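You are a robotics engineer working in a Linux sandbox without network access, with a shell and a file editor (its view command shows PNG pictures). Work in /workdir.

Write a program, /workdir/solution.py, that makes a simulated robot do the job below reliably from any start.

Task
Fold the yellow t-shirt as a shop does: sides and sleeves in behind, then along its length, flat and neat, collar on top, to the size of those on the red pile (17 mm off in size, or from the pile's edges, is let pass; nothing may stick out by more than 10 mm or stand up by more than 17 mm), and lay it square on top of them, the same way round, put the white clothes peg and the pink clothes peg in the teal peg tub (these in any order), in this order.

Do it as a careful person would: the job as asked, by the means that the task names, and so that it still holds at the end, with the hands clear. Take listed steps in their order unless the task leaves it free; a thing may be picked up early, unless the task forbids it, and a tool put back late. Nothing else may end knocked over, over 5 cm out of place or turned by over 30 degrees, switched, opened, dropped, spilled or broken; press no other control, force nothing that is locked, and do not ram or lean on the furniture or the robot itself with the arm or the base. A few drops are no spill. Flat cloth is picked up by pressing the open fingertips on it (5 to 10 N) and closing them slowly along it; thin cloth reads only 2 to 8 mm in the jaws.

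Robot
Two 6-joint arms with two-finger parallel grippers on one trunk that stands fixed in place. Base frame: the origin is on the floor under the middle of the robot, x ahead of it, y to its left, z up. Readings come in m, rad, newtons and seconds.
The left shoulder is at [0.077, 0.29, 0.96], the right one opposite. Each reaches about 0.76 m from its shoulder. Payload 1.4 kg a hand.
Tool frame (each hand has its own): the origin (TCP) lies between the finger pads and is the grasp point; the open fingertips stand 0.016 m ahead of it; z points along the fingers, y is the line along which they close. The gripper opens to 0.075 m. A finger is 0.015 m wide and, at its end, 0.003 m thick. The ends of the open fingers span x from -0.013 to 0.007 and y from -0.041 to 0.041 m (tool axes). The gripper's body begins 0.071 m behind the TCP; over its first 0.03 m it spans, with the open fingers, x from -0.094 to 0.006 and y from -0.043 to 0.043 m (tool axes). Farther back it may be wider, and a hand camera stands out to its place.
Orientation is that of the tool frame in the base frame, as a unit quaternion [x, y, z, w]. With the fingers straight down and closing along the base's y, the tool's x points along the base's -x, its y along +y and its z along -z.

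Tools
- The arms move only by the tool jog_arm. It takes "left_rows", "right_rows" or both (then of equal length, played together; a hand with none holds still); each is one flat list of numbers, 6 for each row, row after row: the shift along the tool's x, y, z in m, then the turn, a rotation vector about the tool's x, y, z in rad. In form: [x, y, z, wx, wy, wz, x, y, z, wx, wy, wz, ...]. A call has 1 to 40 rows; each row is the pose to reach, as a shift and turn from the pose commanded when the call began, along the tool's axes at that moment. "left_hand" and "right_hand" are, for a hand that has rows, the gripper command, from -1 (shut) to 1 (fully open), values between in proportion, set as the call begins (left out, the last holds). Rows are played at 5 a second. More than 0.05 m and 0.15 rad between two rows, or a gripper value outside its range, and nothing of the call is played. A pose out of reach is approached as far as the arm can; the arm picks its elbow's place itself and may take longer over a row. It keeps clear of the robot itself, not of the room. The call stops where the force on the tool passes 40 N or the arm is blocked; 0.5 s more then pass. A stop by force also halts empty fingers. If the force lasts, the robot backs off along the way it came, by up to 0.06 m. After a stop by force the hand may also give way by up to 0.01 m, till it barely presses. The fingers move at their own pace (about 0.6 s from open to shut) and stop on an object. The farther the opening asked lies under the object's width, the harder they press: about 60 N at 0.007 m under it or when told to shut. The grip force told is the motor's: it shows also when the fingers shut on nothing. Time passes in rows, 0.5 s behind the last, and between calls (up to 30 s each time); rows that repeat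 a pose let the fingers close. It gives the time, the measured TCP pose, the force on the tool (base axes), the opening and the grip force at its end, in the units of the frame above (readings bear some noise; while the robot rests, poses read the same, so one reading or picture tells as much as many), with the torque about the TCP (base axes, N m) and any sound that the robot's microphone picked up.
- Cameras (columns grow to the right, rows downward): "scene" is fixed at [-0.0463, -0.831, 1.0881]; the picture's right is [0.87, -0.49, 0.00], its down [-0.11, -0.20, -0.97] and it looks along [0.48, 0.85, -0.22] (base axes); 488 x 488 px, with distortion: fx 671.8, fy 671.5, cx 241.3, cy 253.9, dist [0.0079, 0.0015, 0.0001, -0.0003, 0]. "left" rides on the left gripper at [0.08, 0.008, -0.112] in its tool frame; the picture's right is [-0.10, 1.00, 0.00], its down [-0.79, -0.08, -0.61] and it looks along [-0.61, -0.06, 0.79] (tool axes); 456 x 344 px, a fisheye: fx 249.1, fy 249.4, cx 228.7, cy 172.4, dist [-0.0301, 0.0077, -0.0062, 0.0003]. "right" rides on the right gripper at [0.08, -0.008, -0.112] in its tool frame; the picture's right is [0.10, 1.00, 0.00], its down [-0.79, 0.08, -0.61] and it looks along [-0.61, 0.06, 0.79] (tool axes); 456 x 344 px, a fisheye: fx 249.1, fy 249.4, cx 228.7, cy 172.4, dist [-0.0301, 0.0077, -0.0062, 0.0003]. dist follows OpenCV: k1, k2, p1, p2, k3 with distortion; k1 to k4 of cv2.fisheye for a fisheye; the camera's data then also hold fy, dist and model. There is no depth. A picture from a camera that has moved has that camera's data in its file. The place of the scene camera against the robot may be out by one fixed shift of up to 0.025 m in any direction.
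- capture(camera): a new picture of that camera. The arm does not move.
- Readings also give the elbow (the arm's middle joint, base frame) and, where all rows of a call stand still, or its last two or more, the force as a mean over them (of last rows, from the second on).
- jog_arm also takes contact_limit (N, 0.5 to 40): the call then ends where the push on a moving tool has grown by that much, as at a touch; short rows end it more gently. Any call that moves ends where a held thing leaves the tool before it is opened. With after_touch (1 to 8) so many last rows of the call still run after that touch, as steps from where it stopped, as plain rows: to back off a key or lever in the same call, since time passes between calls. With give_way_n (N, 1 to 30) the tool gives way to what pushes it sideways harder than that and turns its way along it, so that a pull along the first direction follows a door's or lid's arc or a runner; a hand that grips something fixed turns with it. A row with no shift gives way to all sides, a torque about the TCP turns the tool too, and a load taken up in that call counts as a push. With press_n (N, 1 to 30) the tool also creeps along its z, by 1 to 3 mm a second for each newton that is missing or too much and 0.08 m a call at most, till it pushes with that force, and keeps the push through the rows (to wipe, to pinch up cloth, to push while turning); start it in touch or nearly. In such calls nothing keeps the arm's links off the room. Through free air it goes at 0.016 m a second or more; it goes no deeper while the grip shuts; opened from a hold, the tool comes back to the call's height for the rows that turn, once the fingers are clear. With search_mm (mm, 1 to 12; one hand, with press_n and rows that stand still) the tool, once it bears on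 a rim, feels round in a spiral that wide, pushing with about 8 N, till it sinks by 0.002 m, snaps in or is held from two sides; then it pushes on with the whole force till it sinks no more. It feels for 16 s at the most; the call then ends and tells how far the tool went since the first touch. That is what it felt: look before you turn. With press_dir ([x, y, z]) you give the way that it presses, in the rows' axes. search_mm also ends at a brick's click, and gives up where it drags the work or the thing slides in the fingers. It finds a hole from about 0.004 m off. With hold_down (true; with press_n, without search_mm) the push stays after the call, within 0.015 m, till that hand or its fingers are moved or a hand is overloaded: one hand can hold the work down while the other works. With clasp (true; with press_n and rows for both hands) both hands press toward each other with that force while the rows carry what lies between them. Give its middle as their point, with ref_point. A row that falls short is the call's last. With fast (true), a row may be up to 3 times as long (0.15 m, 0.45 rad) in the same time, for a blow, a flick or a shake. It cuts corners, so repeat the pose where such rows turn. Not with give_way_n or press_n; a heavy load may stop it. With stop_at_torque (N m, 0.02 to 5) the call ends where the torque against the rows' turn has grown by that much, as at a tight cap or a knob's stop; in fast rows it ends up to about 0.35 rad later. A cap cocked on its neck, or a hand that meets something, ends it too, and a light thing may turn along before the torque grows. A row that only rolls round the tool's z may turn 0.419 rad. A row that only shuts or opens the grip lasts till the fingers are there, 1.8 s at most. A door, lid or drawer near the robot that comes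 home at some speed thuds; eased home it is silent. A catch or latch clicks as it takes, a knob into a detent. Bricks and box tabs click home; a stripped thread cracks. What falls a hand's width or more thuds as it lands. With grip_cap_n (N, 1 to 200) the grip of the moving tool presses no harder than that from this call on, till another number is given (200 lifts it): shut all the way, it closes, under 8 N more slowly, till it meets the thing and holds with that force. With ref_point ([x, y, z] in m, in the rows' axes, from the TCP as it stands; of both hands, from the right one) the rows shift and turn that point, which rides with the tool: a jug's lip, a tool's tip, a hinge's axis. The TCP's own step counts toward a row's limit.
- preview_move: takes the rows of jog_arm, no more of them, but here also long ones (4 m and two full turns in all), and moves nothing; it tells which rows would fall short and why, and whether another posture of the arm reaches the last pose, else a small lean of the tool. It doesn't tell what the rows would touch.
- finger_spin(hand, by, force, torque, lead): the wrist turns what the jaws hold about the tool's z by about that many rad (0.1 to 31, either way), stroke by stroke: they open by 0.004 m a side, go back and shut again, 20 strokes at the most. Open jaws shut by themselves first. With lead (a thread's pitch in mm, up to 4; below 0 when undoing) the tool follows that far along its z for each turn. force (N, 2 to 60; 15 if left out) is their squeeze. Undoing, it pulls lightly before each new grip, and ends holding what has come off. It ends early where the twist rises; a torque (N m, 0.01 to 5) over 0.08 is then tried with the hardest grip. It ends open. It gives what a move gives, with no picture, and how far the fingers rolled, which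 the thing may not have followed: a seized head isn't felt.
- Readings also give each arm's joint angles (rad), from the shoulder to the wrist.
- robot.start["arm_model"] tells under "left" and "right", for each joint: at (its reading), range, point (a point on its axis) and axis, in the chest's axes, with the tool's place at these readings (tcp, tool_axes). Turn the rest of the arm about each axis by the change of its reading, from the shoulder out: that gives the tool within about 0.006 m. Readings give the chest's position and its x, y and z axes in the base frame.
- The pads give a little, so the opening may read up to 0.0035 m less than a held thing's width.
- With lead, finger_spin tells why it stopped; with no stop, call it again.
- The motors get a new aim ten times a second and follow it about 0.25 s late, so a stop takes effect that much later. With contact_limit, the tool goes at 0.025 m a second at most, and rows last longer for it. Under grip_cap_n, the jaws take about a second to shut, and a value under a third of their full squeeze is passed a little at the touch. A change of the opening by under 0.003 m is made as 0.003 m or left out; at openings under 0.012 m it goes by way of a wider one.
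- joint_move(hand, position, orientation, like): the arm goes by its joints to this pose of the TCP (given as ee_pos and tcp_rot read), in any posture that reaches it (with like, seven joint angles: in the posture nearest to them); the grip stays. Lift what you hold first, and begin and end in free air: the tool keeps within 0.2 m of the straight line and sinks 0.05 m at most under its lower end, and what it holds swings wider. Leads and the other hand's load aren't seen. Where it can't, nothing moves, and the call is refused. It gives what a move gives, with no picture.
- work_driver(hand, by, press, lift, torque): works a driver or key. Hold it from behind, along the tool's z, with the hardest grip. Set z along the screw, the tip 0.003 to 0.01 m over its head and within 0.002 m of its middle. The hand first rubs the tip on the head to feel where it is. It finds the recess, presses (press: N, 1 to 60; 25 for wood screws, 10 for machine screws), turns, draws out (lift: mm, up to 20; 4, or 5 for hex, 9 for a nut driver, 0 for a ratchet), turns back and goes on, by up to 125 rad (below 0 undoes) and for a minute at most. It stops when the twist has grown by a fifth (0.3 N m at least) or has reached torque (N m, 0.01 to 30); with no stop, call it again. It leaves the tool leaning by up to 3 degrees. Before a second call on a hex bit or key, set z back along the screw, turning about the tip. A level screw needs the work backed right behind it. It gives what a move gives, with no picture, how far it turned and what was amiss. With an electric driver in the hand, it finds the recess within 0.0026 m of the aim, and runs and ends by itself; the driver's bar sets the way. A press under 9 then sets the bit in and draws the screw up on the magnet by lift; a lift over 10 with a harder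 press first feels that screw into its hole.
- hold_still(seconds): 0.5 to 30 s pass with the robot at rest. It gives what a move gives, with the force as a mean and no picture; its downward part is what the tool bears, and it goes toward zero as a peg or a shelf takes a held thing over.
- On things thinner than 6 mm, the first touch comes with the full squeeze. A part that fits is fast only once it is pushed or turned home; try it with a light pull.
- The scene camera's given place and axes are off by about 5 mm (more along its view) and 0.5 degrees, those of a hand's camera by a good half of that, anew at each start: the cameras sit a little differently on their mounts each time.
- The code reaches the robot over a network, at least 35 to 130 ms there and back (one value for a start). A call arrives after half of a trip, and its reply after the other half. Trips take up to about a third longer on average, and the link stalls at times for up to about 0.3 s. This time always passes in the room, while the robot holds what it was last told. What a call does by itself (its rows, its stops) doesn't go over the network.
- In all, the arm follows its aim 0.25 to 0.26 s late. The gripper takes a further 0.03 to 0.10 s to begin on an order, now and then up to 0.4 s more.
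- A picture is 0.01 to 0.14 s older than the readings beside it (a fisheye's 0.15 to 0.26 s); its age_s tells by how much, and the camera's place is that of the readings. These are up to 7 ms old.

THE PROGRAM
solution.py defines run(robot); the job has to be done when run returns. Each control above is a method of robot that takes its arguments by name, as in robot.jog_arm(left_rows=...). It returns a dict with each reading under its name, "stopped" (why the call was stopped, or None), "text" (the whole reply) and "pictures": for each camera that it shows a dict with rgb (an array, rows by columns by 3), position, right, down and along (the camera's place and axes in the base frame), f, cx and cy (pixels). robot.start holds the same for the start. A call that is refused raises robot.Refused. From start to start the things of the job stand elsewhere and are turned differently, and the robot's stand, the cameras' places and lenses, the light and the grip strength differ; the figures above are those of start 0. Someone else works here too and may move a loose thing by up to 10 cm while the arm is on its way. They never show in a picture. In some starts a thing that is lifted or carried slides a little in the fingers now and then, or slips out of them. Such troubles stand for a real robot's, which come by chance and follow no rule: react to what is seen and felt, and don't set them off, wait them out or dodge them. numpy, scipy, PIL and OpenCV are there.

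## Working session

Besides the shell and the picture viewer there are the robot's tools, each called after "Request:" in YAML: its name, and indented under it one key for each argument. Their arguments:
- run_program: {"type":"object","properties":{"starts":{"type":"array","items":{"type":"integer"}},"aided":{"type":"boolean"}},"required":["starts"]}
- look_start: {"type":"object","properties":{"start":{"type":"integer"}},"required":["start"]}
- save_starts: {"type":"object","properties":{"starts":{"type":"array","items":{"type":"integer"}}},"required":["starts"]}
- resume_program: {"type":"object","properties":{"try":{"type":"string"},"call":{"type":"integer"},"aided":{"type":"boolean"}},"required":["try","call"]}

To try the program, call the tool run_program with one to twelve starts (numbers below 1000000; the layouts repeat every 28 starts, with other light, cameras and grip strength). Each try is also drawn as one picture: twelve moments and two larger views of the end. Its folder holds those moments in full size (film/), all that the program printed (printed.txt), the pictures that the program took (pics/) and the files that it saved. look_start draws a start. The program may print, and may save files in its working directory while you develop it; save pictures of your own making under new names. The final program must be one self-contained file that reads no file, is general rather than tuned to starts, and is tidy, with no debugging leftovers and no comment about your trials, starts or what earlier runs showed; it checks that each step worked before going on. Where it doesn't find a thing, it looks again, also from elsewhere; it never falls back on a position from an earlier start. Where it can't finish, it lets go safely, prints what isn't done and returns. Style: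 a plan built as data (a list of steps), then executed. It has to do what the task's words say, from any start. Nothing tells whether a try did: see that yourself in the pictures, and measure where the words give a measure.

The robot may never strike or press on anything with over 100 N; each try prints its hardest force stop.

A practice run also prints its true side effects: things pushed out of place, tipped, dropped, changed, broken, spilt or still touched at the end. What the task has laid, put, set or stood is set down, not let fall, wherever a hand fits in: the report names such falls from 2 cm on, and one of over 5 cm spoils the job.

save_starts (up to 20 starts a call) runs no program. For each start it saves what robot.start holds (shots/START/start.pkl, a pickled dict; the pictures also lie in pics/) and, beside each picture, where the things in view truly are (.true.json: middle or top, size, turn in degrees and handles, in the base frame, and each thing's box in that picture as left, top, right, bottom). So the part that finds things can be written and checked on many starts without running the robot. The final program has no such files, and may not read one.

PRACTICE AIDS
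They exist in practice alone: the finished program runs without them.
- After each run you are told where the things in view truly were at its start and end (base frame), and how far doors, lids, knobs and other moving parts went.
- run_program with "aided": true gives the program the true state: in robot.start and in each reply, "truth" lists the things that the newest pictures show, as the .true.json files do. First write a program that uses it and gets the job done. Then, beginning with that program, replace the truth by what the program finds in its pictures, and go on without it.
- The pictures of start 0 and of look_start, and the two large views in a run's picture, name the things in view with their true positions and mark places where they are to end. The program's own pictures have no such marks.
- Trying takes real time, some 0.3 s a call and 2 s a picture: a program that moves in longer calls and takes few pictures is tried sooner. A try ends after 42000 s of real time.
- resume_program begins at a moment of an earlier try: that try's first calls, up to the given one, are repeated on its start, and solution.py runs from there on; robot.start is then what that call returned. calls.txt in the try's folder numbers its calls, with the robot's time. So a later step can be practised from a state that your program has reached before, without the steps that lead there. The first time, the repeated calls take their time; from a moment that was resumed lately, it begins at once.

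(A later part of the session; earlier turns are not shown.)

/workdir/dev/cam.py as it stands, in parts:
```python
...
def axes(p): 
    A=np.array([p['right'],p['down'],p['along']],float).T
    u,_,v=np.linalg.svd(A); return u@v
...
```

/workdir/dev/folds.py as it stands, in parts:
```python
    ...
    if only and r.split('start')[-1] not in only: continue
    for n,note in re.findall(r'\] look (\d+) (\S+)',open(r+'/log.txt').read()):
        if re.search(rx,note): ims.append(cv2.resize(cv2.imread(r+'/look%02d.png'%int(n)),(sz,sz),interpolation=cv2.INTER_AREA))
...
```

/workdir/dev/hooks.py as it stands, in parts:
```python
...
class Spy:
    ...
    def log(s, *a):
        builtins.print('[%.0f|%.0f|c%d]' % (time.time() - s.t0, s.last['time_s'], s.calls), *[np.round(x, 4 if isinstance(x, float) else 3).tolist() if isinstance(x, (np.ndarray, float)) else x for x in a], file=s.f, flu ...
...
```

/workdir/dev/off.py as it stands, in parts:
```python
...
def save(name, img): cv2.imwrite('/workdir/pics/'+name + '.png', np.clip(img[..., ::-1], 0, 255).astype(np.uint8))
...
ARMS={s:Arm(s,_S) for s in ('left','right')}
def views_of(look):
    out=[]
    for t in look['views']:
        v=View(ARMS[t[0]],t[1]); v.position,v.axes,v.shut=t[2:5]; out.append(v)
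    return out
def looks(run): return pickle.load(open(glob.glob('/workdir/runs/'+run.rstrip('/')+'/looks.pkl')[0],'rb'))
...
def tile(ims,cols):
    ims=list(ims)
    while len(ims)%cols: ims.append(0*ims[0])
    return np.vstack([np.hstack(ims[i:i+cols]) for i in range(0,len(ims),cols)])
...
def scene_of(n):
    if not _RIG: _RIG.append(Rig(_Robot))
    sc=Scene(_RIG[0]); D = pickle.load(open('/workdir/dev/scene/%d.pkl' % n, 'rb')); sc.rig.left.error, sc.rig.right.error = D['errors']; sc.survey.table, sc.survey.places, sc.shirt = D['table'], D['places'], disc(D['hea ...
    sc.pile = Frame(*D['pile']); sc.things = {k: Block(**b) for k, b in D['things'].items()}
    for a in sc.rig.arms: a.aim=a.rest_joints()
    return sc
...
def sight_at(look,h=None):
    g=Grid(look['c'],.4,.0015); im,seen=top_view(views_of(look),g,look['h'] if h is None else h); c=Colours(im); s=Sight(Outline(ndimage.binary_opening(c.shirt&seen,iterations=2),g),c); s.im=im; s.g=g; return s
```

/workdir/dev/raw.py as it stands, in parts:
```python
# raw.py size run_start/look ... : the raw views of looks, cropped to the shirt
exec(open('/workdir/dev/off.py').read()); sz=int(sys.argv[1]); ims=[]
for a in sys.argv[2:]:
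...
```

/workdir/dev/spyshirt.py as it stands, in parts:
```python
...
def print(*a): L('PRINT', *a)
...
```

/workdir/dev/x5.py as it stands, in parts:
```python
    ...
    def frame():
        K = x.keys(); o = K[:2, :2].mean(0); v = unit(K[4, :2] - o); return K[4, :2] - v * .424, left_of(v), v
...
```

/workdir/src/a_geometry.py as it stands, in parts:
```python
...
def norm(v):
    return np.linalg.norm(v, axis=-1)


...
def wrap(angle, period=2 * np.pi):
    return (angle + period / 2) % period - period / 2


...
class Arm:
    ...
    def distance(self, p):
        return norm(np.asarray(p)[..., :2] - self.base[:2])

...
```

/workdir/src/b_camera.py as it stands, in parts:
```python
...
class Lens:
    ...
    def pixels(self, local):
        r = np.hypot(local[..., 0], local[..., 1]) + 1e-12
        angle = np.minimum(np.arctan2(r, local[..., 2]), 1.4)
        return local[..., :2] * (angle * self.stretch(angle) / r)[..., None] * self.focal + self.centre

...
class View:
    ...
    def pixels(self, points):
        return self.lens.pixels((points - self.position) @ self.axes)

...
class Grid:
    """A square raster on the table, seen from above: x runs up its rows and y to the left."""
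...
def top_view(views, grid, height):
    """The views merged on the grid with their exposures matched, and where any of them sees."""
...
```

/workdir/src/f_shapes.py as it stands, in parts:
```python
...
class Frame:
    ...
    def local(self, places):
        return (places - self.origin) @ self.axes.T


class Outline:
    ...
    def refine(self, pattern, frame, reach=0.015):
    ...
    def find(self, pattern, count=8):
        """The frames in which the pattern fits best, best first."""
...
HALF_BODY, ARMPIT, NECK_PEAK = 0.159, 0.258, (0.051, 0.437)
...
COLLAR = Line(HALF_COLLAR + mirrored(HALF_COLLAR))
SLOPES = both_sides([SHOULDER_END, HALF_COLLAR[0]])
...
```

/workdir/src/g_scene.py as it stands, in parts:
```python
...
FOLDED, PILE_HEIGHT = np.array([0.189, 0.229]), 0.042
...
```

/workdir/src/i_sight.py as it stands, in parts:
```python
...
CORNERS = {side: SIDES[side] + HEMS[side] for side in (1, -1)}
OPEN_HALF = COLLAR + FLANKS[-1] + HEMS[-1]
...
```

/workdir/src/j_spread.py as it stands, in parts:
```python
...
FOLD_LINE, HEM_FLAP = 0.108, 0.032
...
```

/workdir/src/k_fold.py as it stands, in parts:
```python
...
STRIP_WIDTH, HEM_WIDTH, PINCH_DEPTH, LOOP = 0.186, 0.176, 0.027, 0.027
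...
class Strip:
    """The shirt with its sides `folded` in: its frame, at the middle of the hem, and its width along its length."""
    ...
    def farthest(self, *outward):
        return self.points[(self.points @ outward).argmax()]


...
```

View /workdir/pics/tmp.png

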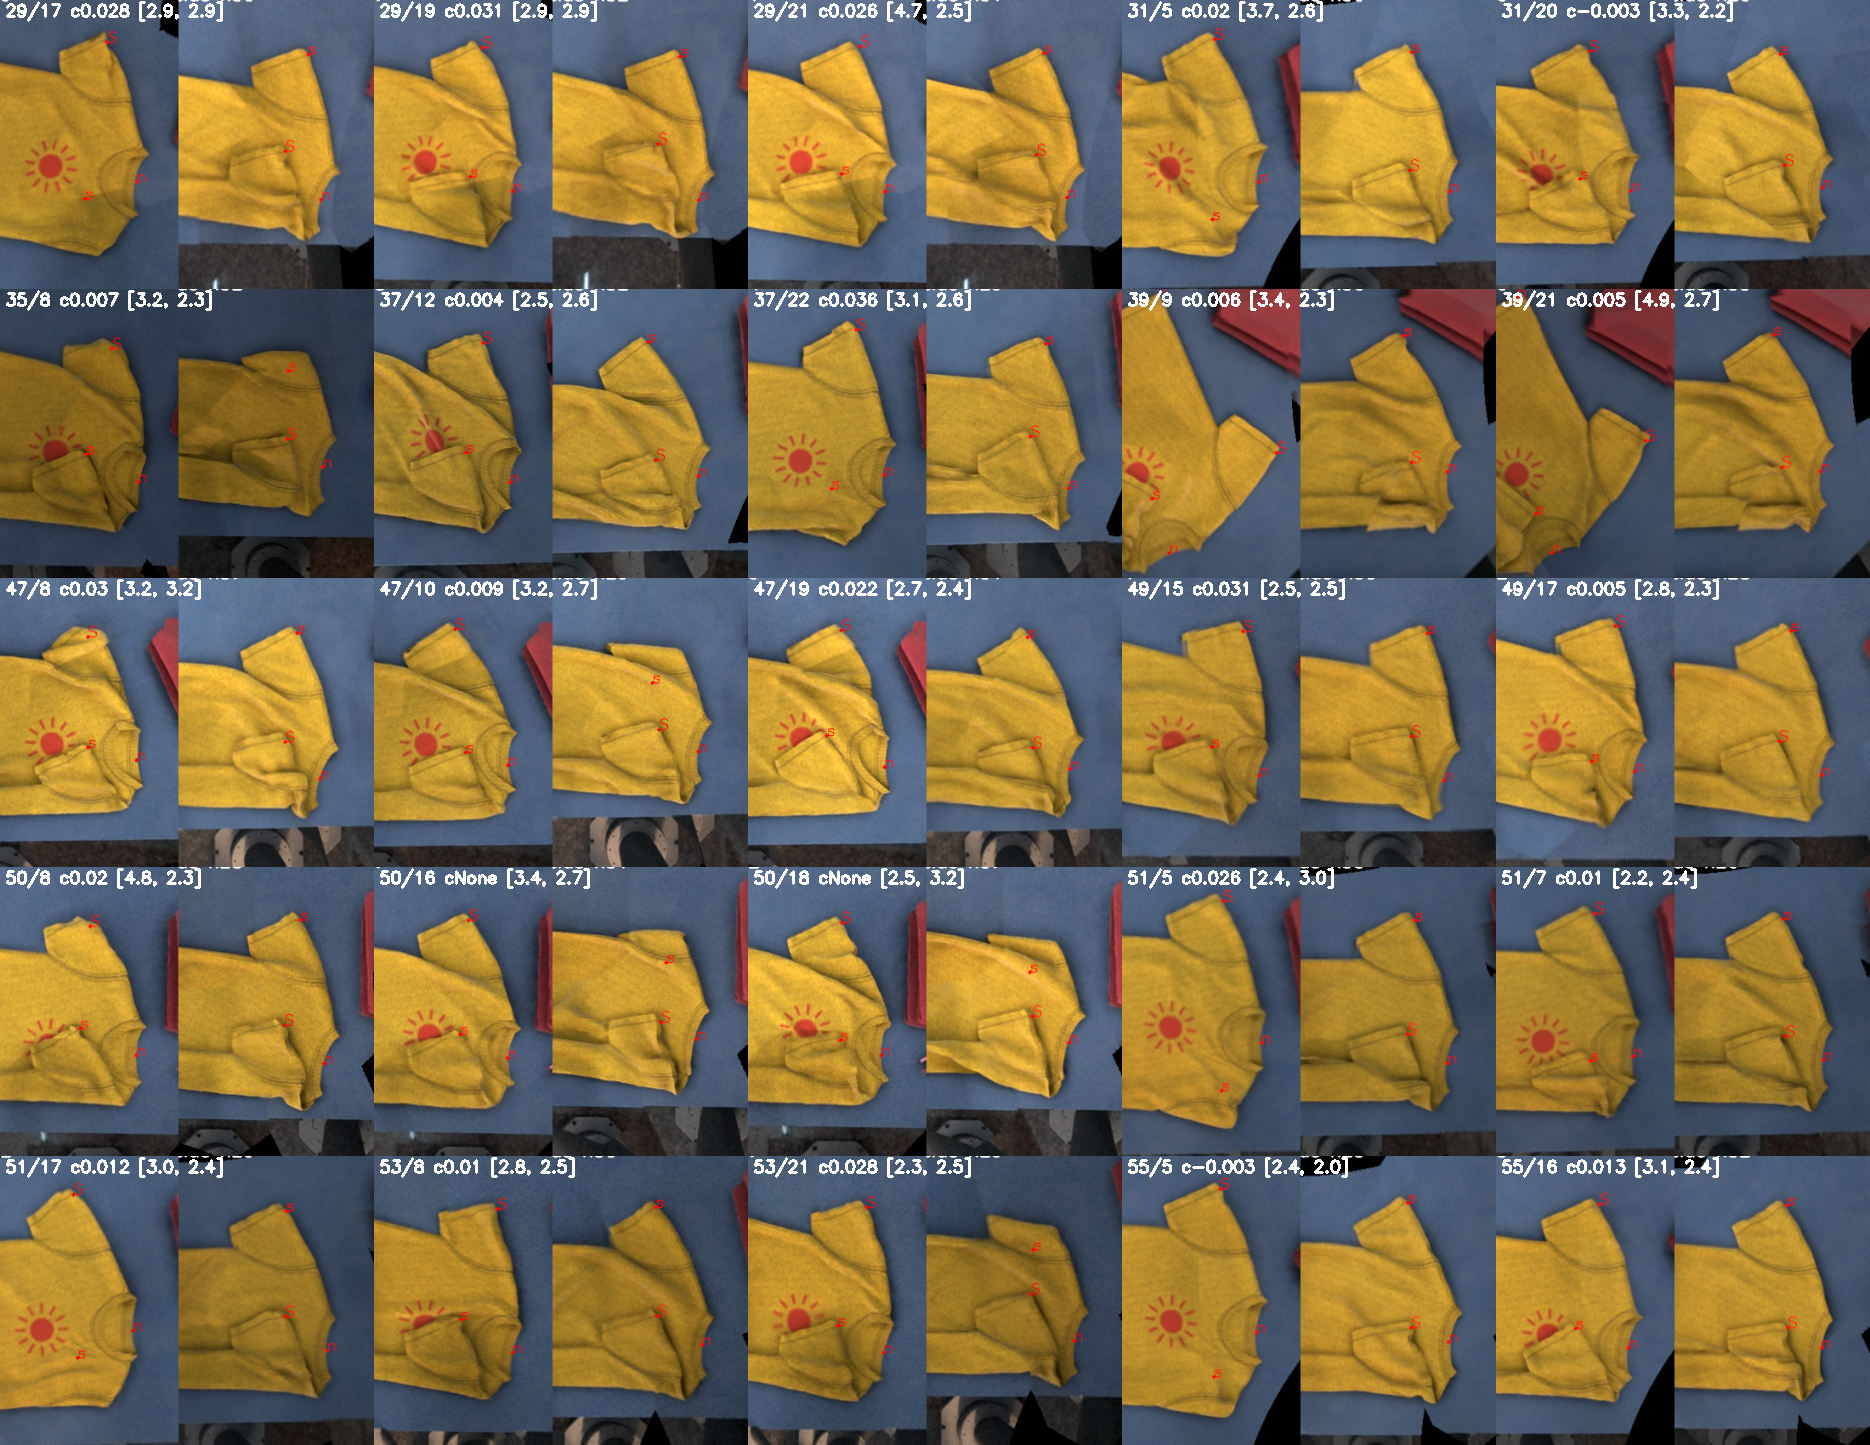

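```bash
cd /workdir && cat > /tmp/a.py <<'P'
exec(open('/workdir/dev/off.py').read())
import re
rows=[]
for r in sorted(glob.glob('runs/044_*')):
    t=open(r+'/log.txt').read()
    try: LK=looks(r[5:])
    except Exception as e: print(r,'lost'); continue
    for m in re.finditer(r'\] look (\d+) first_side.*\n(.*)',t):
        n=int(m.group(1)); c=re.search(r'collar \[(.*?),',m.group(2))
        if not c: continue
        pre=t[:m.start()]; p=re.findall(r'pinch \w+ (\[.*?\]) (.*)',pre)[-1]; f=re.findall(r'follow \w+ (\[.*?\]) (.*)',pre)[-1]
        s=sight_at(LK[n-2]); o=s.outline; G=[]
        for sg,pattern,x in zip((1,-1),(CORNERS[-1], COLLAR + SLOPES[-1]), (HEM_FLAP - HALF_BODY, -FOLD_LINE)):
            f0=o.find(OPEN_HALF)[0]; fr=o.refine(pattern,f0,.02); P=fr.local(o.points); edge=(sg*P[abs(P[:,0]-x)<.003,1]).min(); G.append((fr(x,sg*(edge+PINCH_DEPTH)),fr))
        g,fr=G[1]; e=np.array(eval(p[1]))[:,:2]/1000
        col=o.find(COLLAR)[0]; K=LK[n-2]['K']
        s2=sight_at(LK[n-1],.008); o2=s2.outline; st=Strip(o2,o2.find(OPEN_HALF)[0],(1,)); c2=o2.find(COLLAR)[0]
        corner=st.farthest(1,1); 
        print(r[-2:],n,'c %4.0f'%(1000*float(c.group(1))),'span %.0f'%(1000*norm(G[0][0]-g)),'yoke %3.0f'%np.degrees(wrap(fr.turn-G[0][1].turn)),'g-col',(col.local(g)*1000).round(),'err',(e[1]@fr.axes.T*1000).round(),'r %.2f'%ARMS['right'].distance(g),'after: colturn %3.0f'%np.degrees(wrap(c2.turn-st.frame.turn)),'corner',(corner*1000).round(),'in col',(c2.local(st.frame(corner))*1000).round(),'far',(st.sides[:3,0]*1000).round(),'L %.0f'%(st.length*1000))
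P
python3 /tmp/a.py
```

```text
29 17 c   28 span 343 yoke   0 g-col [-108.  380.] err [-1.  4.] r 0.66 after: colturn -10 corner [ 98. 392.] in col [ 71. 427.] far [-153. -151. -150.] L 424
29 19 c   31 span 348 yoke   1 g-col [-109.  381.] err [-0.  7.] r 0.64 after: colturn  -6 corner [ 86. 414.] in col [ 54. 435.] far [-146. -145. -143.] L 427
29 21 c   26 span 346 yoke   2 g-col [-109.  383.] err [-0.  6.] r 0.64 after: colturn  -8 corner [103. 387.] in col [ 78. 424.] far [-143. -146. -142.] L 418
31 5 c   20 span 344 yoke   4 g-col [-107.  378.] err [1. 8.] r 0.56 after: colturn  -6 corner [110. 394.] in col [ 90. 414.] far [-154. -154. -154.] L 430
31 20 c   -3 span 352 yoke   0 g-col [-108.  380.] err [0. 8.] r 0.54 after: colturn  -3 corner [ 91. 405.] in col [ 94. 419.] far [-157. -160. -160.] L 429
35 8 c    7 span 357 yoke   0 g-col [-333.  215.] err [4. 6.] r 0.59 after: colturn  -1 corner [ 97. 394.] in col [ 79. 417.] far [-145. -149. -152.] L 421
37 12 c    4 span 346 yoke   5 g-col [-109.  382.] err [0. 4.] r 0.58 after: colturn  -5 corner [ 92. 394.] in col [ 89. 420.] far [-135. -139. -144.] L 424
37 22 c   36 span 352 yoke  -2 g-col [-108.  380.] err [-1.  4.] r 0.61 after: colturn -13 corner [111. 387.] in col [ 77. 427.] far [-158. -154. -151.] L 426
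39 9 c    6 span 362 yoke  -2 g-col [-110.  383.] err [0. 3.] r 0.53 after: colturn  -9 corner [ 99. 391.] in col [ 96. 415.] far [-161. -162. -164.] L 438
39 21 c    5 span 360 yoke   3 g-col [-108.  381.] err [0. 2.] r 0.54 after: colturn  -9 corner [ 99. 385.] in col [ 97. 418.] far [-171. -170. -169.] L 429
47 8 c   30 span 351 yoke   4 g-col [-109.  382.] err [0. 3.] r 0.58 after: colturn -16 corner [ 99. 373.] in col [ 72. 424.] far [-152. -155. -156.] L 420
47 10 c    9 span 351 yoke   2 g-col [-108.  380.] err [-1.  5.] r 0.58 after: colturn  -6 corner [ 98. 395.] in col [ 90. 418.] far [-162. -163. -161.] L 428
47 19 c   22 span 351 yoke   5 g-col [-103.  377.] err [-1.  7.] r 0.57 after: colturn  -7 corner [102. 389.] in col [ 80. 425.] far [-143. -144. -143.] L 419
49 15 c   31 span 366 yoke  -2 g-col [-109.  383.] err [4. 7.] r 0.59 after: colturn -12 corner [104. 391.] in col [ 74. 427.] far [-153. -154. -154.] L 427
49 17 c    5 span 353 yoke   1 g-col [-107.  378.] err [3. 7.] r 0.60 after: colturn  -4 corner [ 93. 396.] in col [ 89. 418.] far [-146. -150. -153.] L 423
runs/044_start50 lost
51 5 c   26 span 346 yoke   3 g-col [-110.  382.] err [2. 6.] r 0.58 after: colturn  -8 corner [108. 393.] in col [ 85. 418.] far [-151. -150. -151.] L 430
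51 7 c   10 span 361 yoke  -2 g-col [-109.  383.] err [2. 2.] r 0.57 after: colturn  -5 corner [109. 398.] in col [ 89. 418.] far [-154. -156. -154.] L 428
51 17 c   12 span 337 yoke   1 g-col [-106.  377.] err [0. 6.] r 0.60 after: colturn  -3 corner [ 97. 398.] in col [ 85. 418.] far [-146. -151. -152.] L 422
53 8 c   10 span 361 yoke   1 g-col [-105.  379.] err [1. 3.] r 0.60 after: colturn  -5 corner [ 98. 391.] in col [ 89. 413.] far [-155. -157. -159.] L 427
53 21 c   28 span 361 yoke  -1 g-col [-107.  380.] err [3. 5.] r 0.60 after: colturn  -9 corner [106. 390.] in col [ 80. 419.] far [-150. -150. -148.] L 427
55 5 c   -3 span 361 yoke  -3 g-col [-112.  384.] err [-1.  3.] r 0.56 after: colturn  -3 corner [101. 400.] in col [105. 410.] far [-166. -166. -168.] L 435
55 16 c   13 span 356 yoke  -3 g-col [-110.  383.] err [-0.  6.] r 0.51 after: colturn  -7 corner [101. 390.] in col [ 89. 413.] far [-156. -157. -157.] L 428
```

```bash
cd /workdir && cat dev/e7.py; ls runs/044_start53 | head -40; cat > /tmp/a.py <<'P'
exec(open('/workdir/dev/off.py').read())
ims=[]
for st in (53,49):
    LK=looks('044_start%d'%st); sc=scene_of(st)
    for i,k in enumerate(LK):
        if i%2: continue
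        g=Grid(sc.pile.origin,.24,.003); im,seen=top_view(views_of(k),g,.04); im=im.clip(0,255).astype(np.uint8)
        cv2.polylines(im,[g.pixels(sc.pile(np.array([[-1,-1],[1,-1],[1,1],[-1,1]])*FOLDED/2)).astype(np.int32)],True,(255,255,255)); cv2.putText(im,'%d/%d'%(st,i+1),(3,12),0,.45,(255,255,255),1); ims.append(im)
save('tmp',tile(ims,11))
P
python3 /tmp/a.py
```

```text
def main():
    fo.measure(Frame((.36, .2), 0.), 0.); P, Q = fo.packet.frame, sc.pile; H = PILE_HEIGHT; F = lambda x, y: Frame(Q(x, y), Q.turn); W = WEDGE_HEIGHT
    c = tow([P, Frame(P(.08, -.02), P.turn), F(-.27, .06), F(-.21, .05), F(-.16, .035), F(-.1, .02), Q], [W, W, W, H + .05, H + .045, H + .022, H + .016], [0, 0, .3, .3, .3, .3, .3], shots=(.6, .72, .86)); result()
    hands.set_down(c, -1, .02); result(); shot()
calls.txt
film.png
log.txt
look01.png
look02.png
look03.png
look04.png
look05.png
look06.png
look07.png
look08.png
look09.png
look10.png
look11.png
look12.png
look13.png
look14.png
look15.png
look16.png
look17.png
look18.png
look19.png
look20.png
look21.png
looks.pkl
printed.txt
solution.py
```

View /workdir/pics/tmp.png

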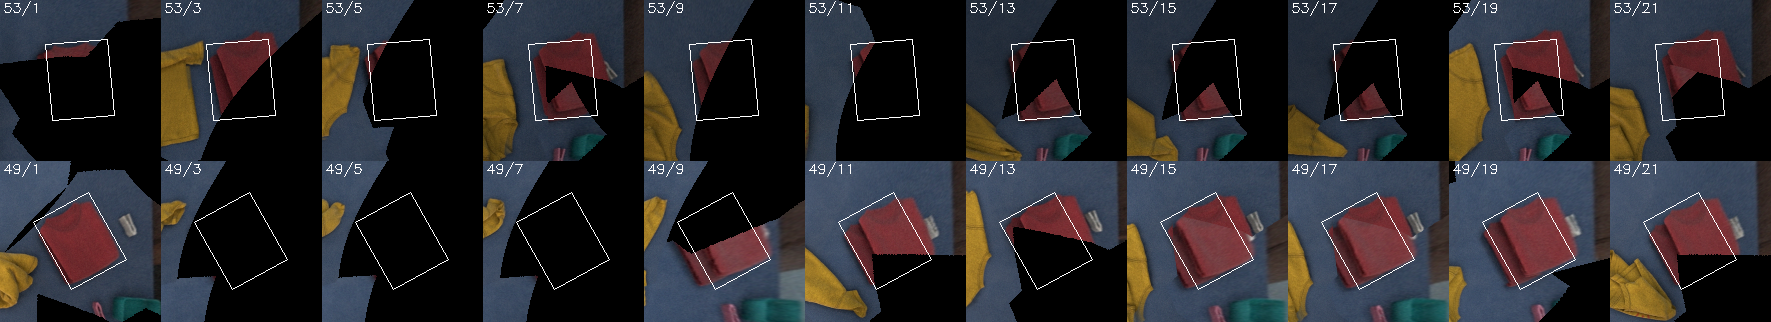

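```bash
cd /workdir && sed -n '75,80p' runs/044_start53/calls.txt | cut -c1-300; grep -n -A22 'STEP spread' runs/044_start53/log.txt | head -26 | cut -c1-170; python3 - <<'P'
exec(open('/workdir/dev/off.py').read())
sc=scene_of(53); print(sc.pile.origin, sc.pile.turn)
P
```

```text
75 86.8 s capture
76 88.6 s jog_arm
77 88.7 s capture
78 91.0 s jog_arm
79 91.1 s capture
80 92.9 s jog_arm
16:[114|146|c117] STEP spread the shirt
17-[120|154|c122] look 1 the_shirt 0.035 [0.533, 0.303]
18-[120|154|c122]   pose [0.212, 0.377] 4.14  [0.31, 0.0, 0.45, 0.12]
19-[120|154|c122]  try end [0.584, 0.204]
20-[121|154|c122]   lay [0.35, -0.025] 4.32
21-[121|154|c122]   course l 55 69 0.0
22-[159|162|c127]   pinch True [2.8] [[8.0, -6.0, 3.0]]
23-[272|172|c129]   follow True [2.8] [[1.0, 0.0, -0.0]]
24-[272|172|c129]   open from [2.8]
25-[291|180|c136] look 2 end 0.058 [0.425, 0.212]
26-[291|180|c136]   pose [0.744, 0.126] 1.39 up [0.6, 0.46, 0.21, 0.2]
27-[291|180|c136]  try ends [0.349, 0.002] [0.479, 0.387]
28-[292|180|c136]   lay [0.7, 0.05] 0.16
29-[293|180|c136]   course rl 43 175 4.5
30-[345|189|c141]   pinch True [2.8, 2.5] [[-3.0, -8.0, 3.0], [3.0, 6.0, 2.0]]
31-[439|196|c142]   follow True [2.5, 2.5] [[0.0, 8.0, 11.0], [2.0, -4.0, 3.0]]
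32-[439|196|c142]   open from [2.5, 2.5]
33-[465|206|c150] look 3 ends 0.105 [0.534, 0.219]
34-[465|206|c150]   pose [0.373, 0.19] 4.88  [0.0, 0.59, 0.47, 0.69]
35-[465|206|c150]  try side [0.617, 0.461] [0.373, 0.332]
36-[465|206|c150]  try side [0.702, 0.038] [0.422, 0.062]
37-[465|206|c150]  try side [0.614, 0.456] [0.373, 0.332]
38-[465|206|c150]  try side [0.698, 0.036] [0.422, 0.062]
--
109:[1471|408|c264] STEP spread the shirt
110-[1472|408|c264]   pose [0.467, 0.365] 3.12  [0.0, 0.36, 0.0, 0.33]
[ 0.5830861  -0.08421061] 4.801400272369204
```

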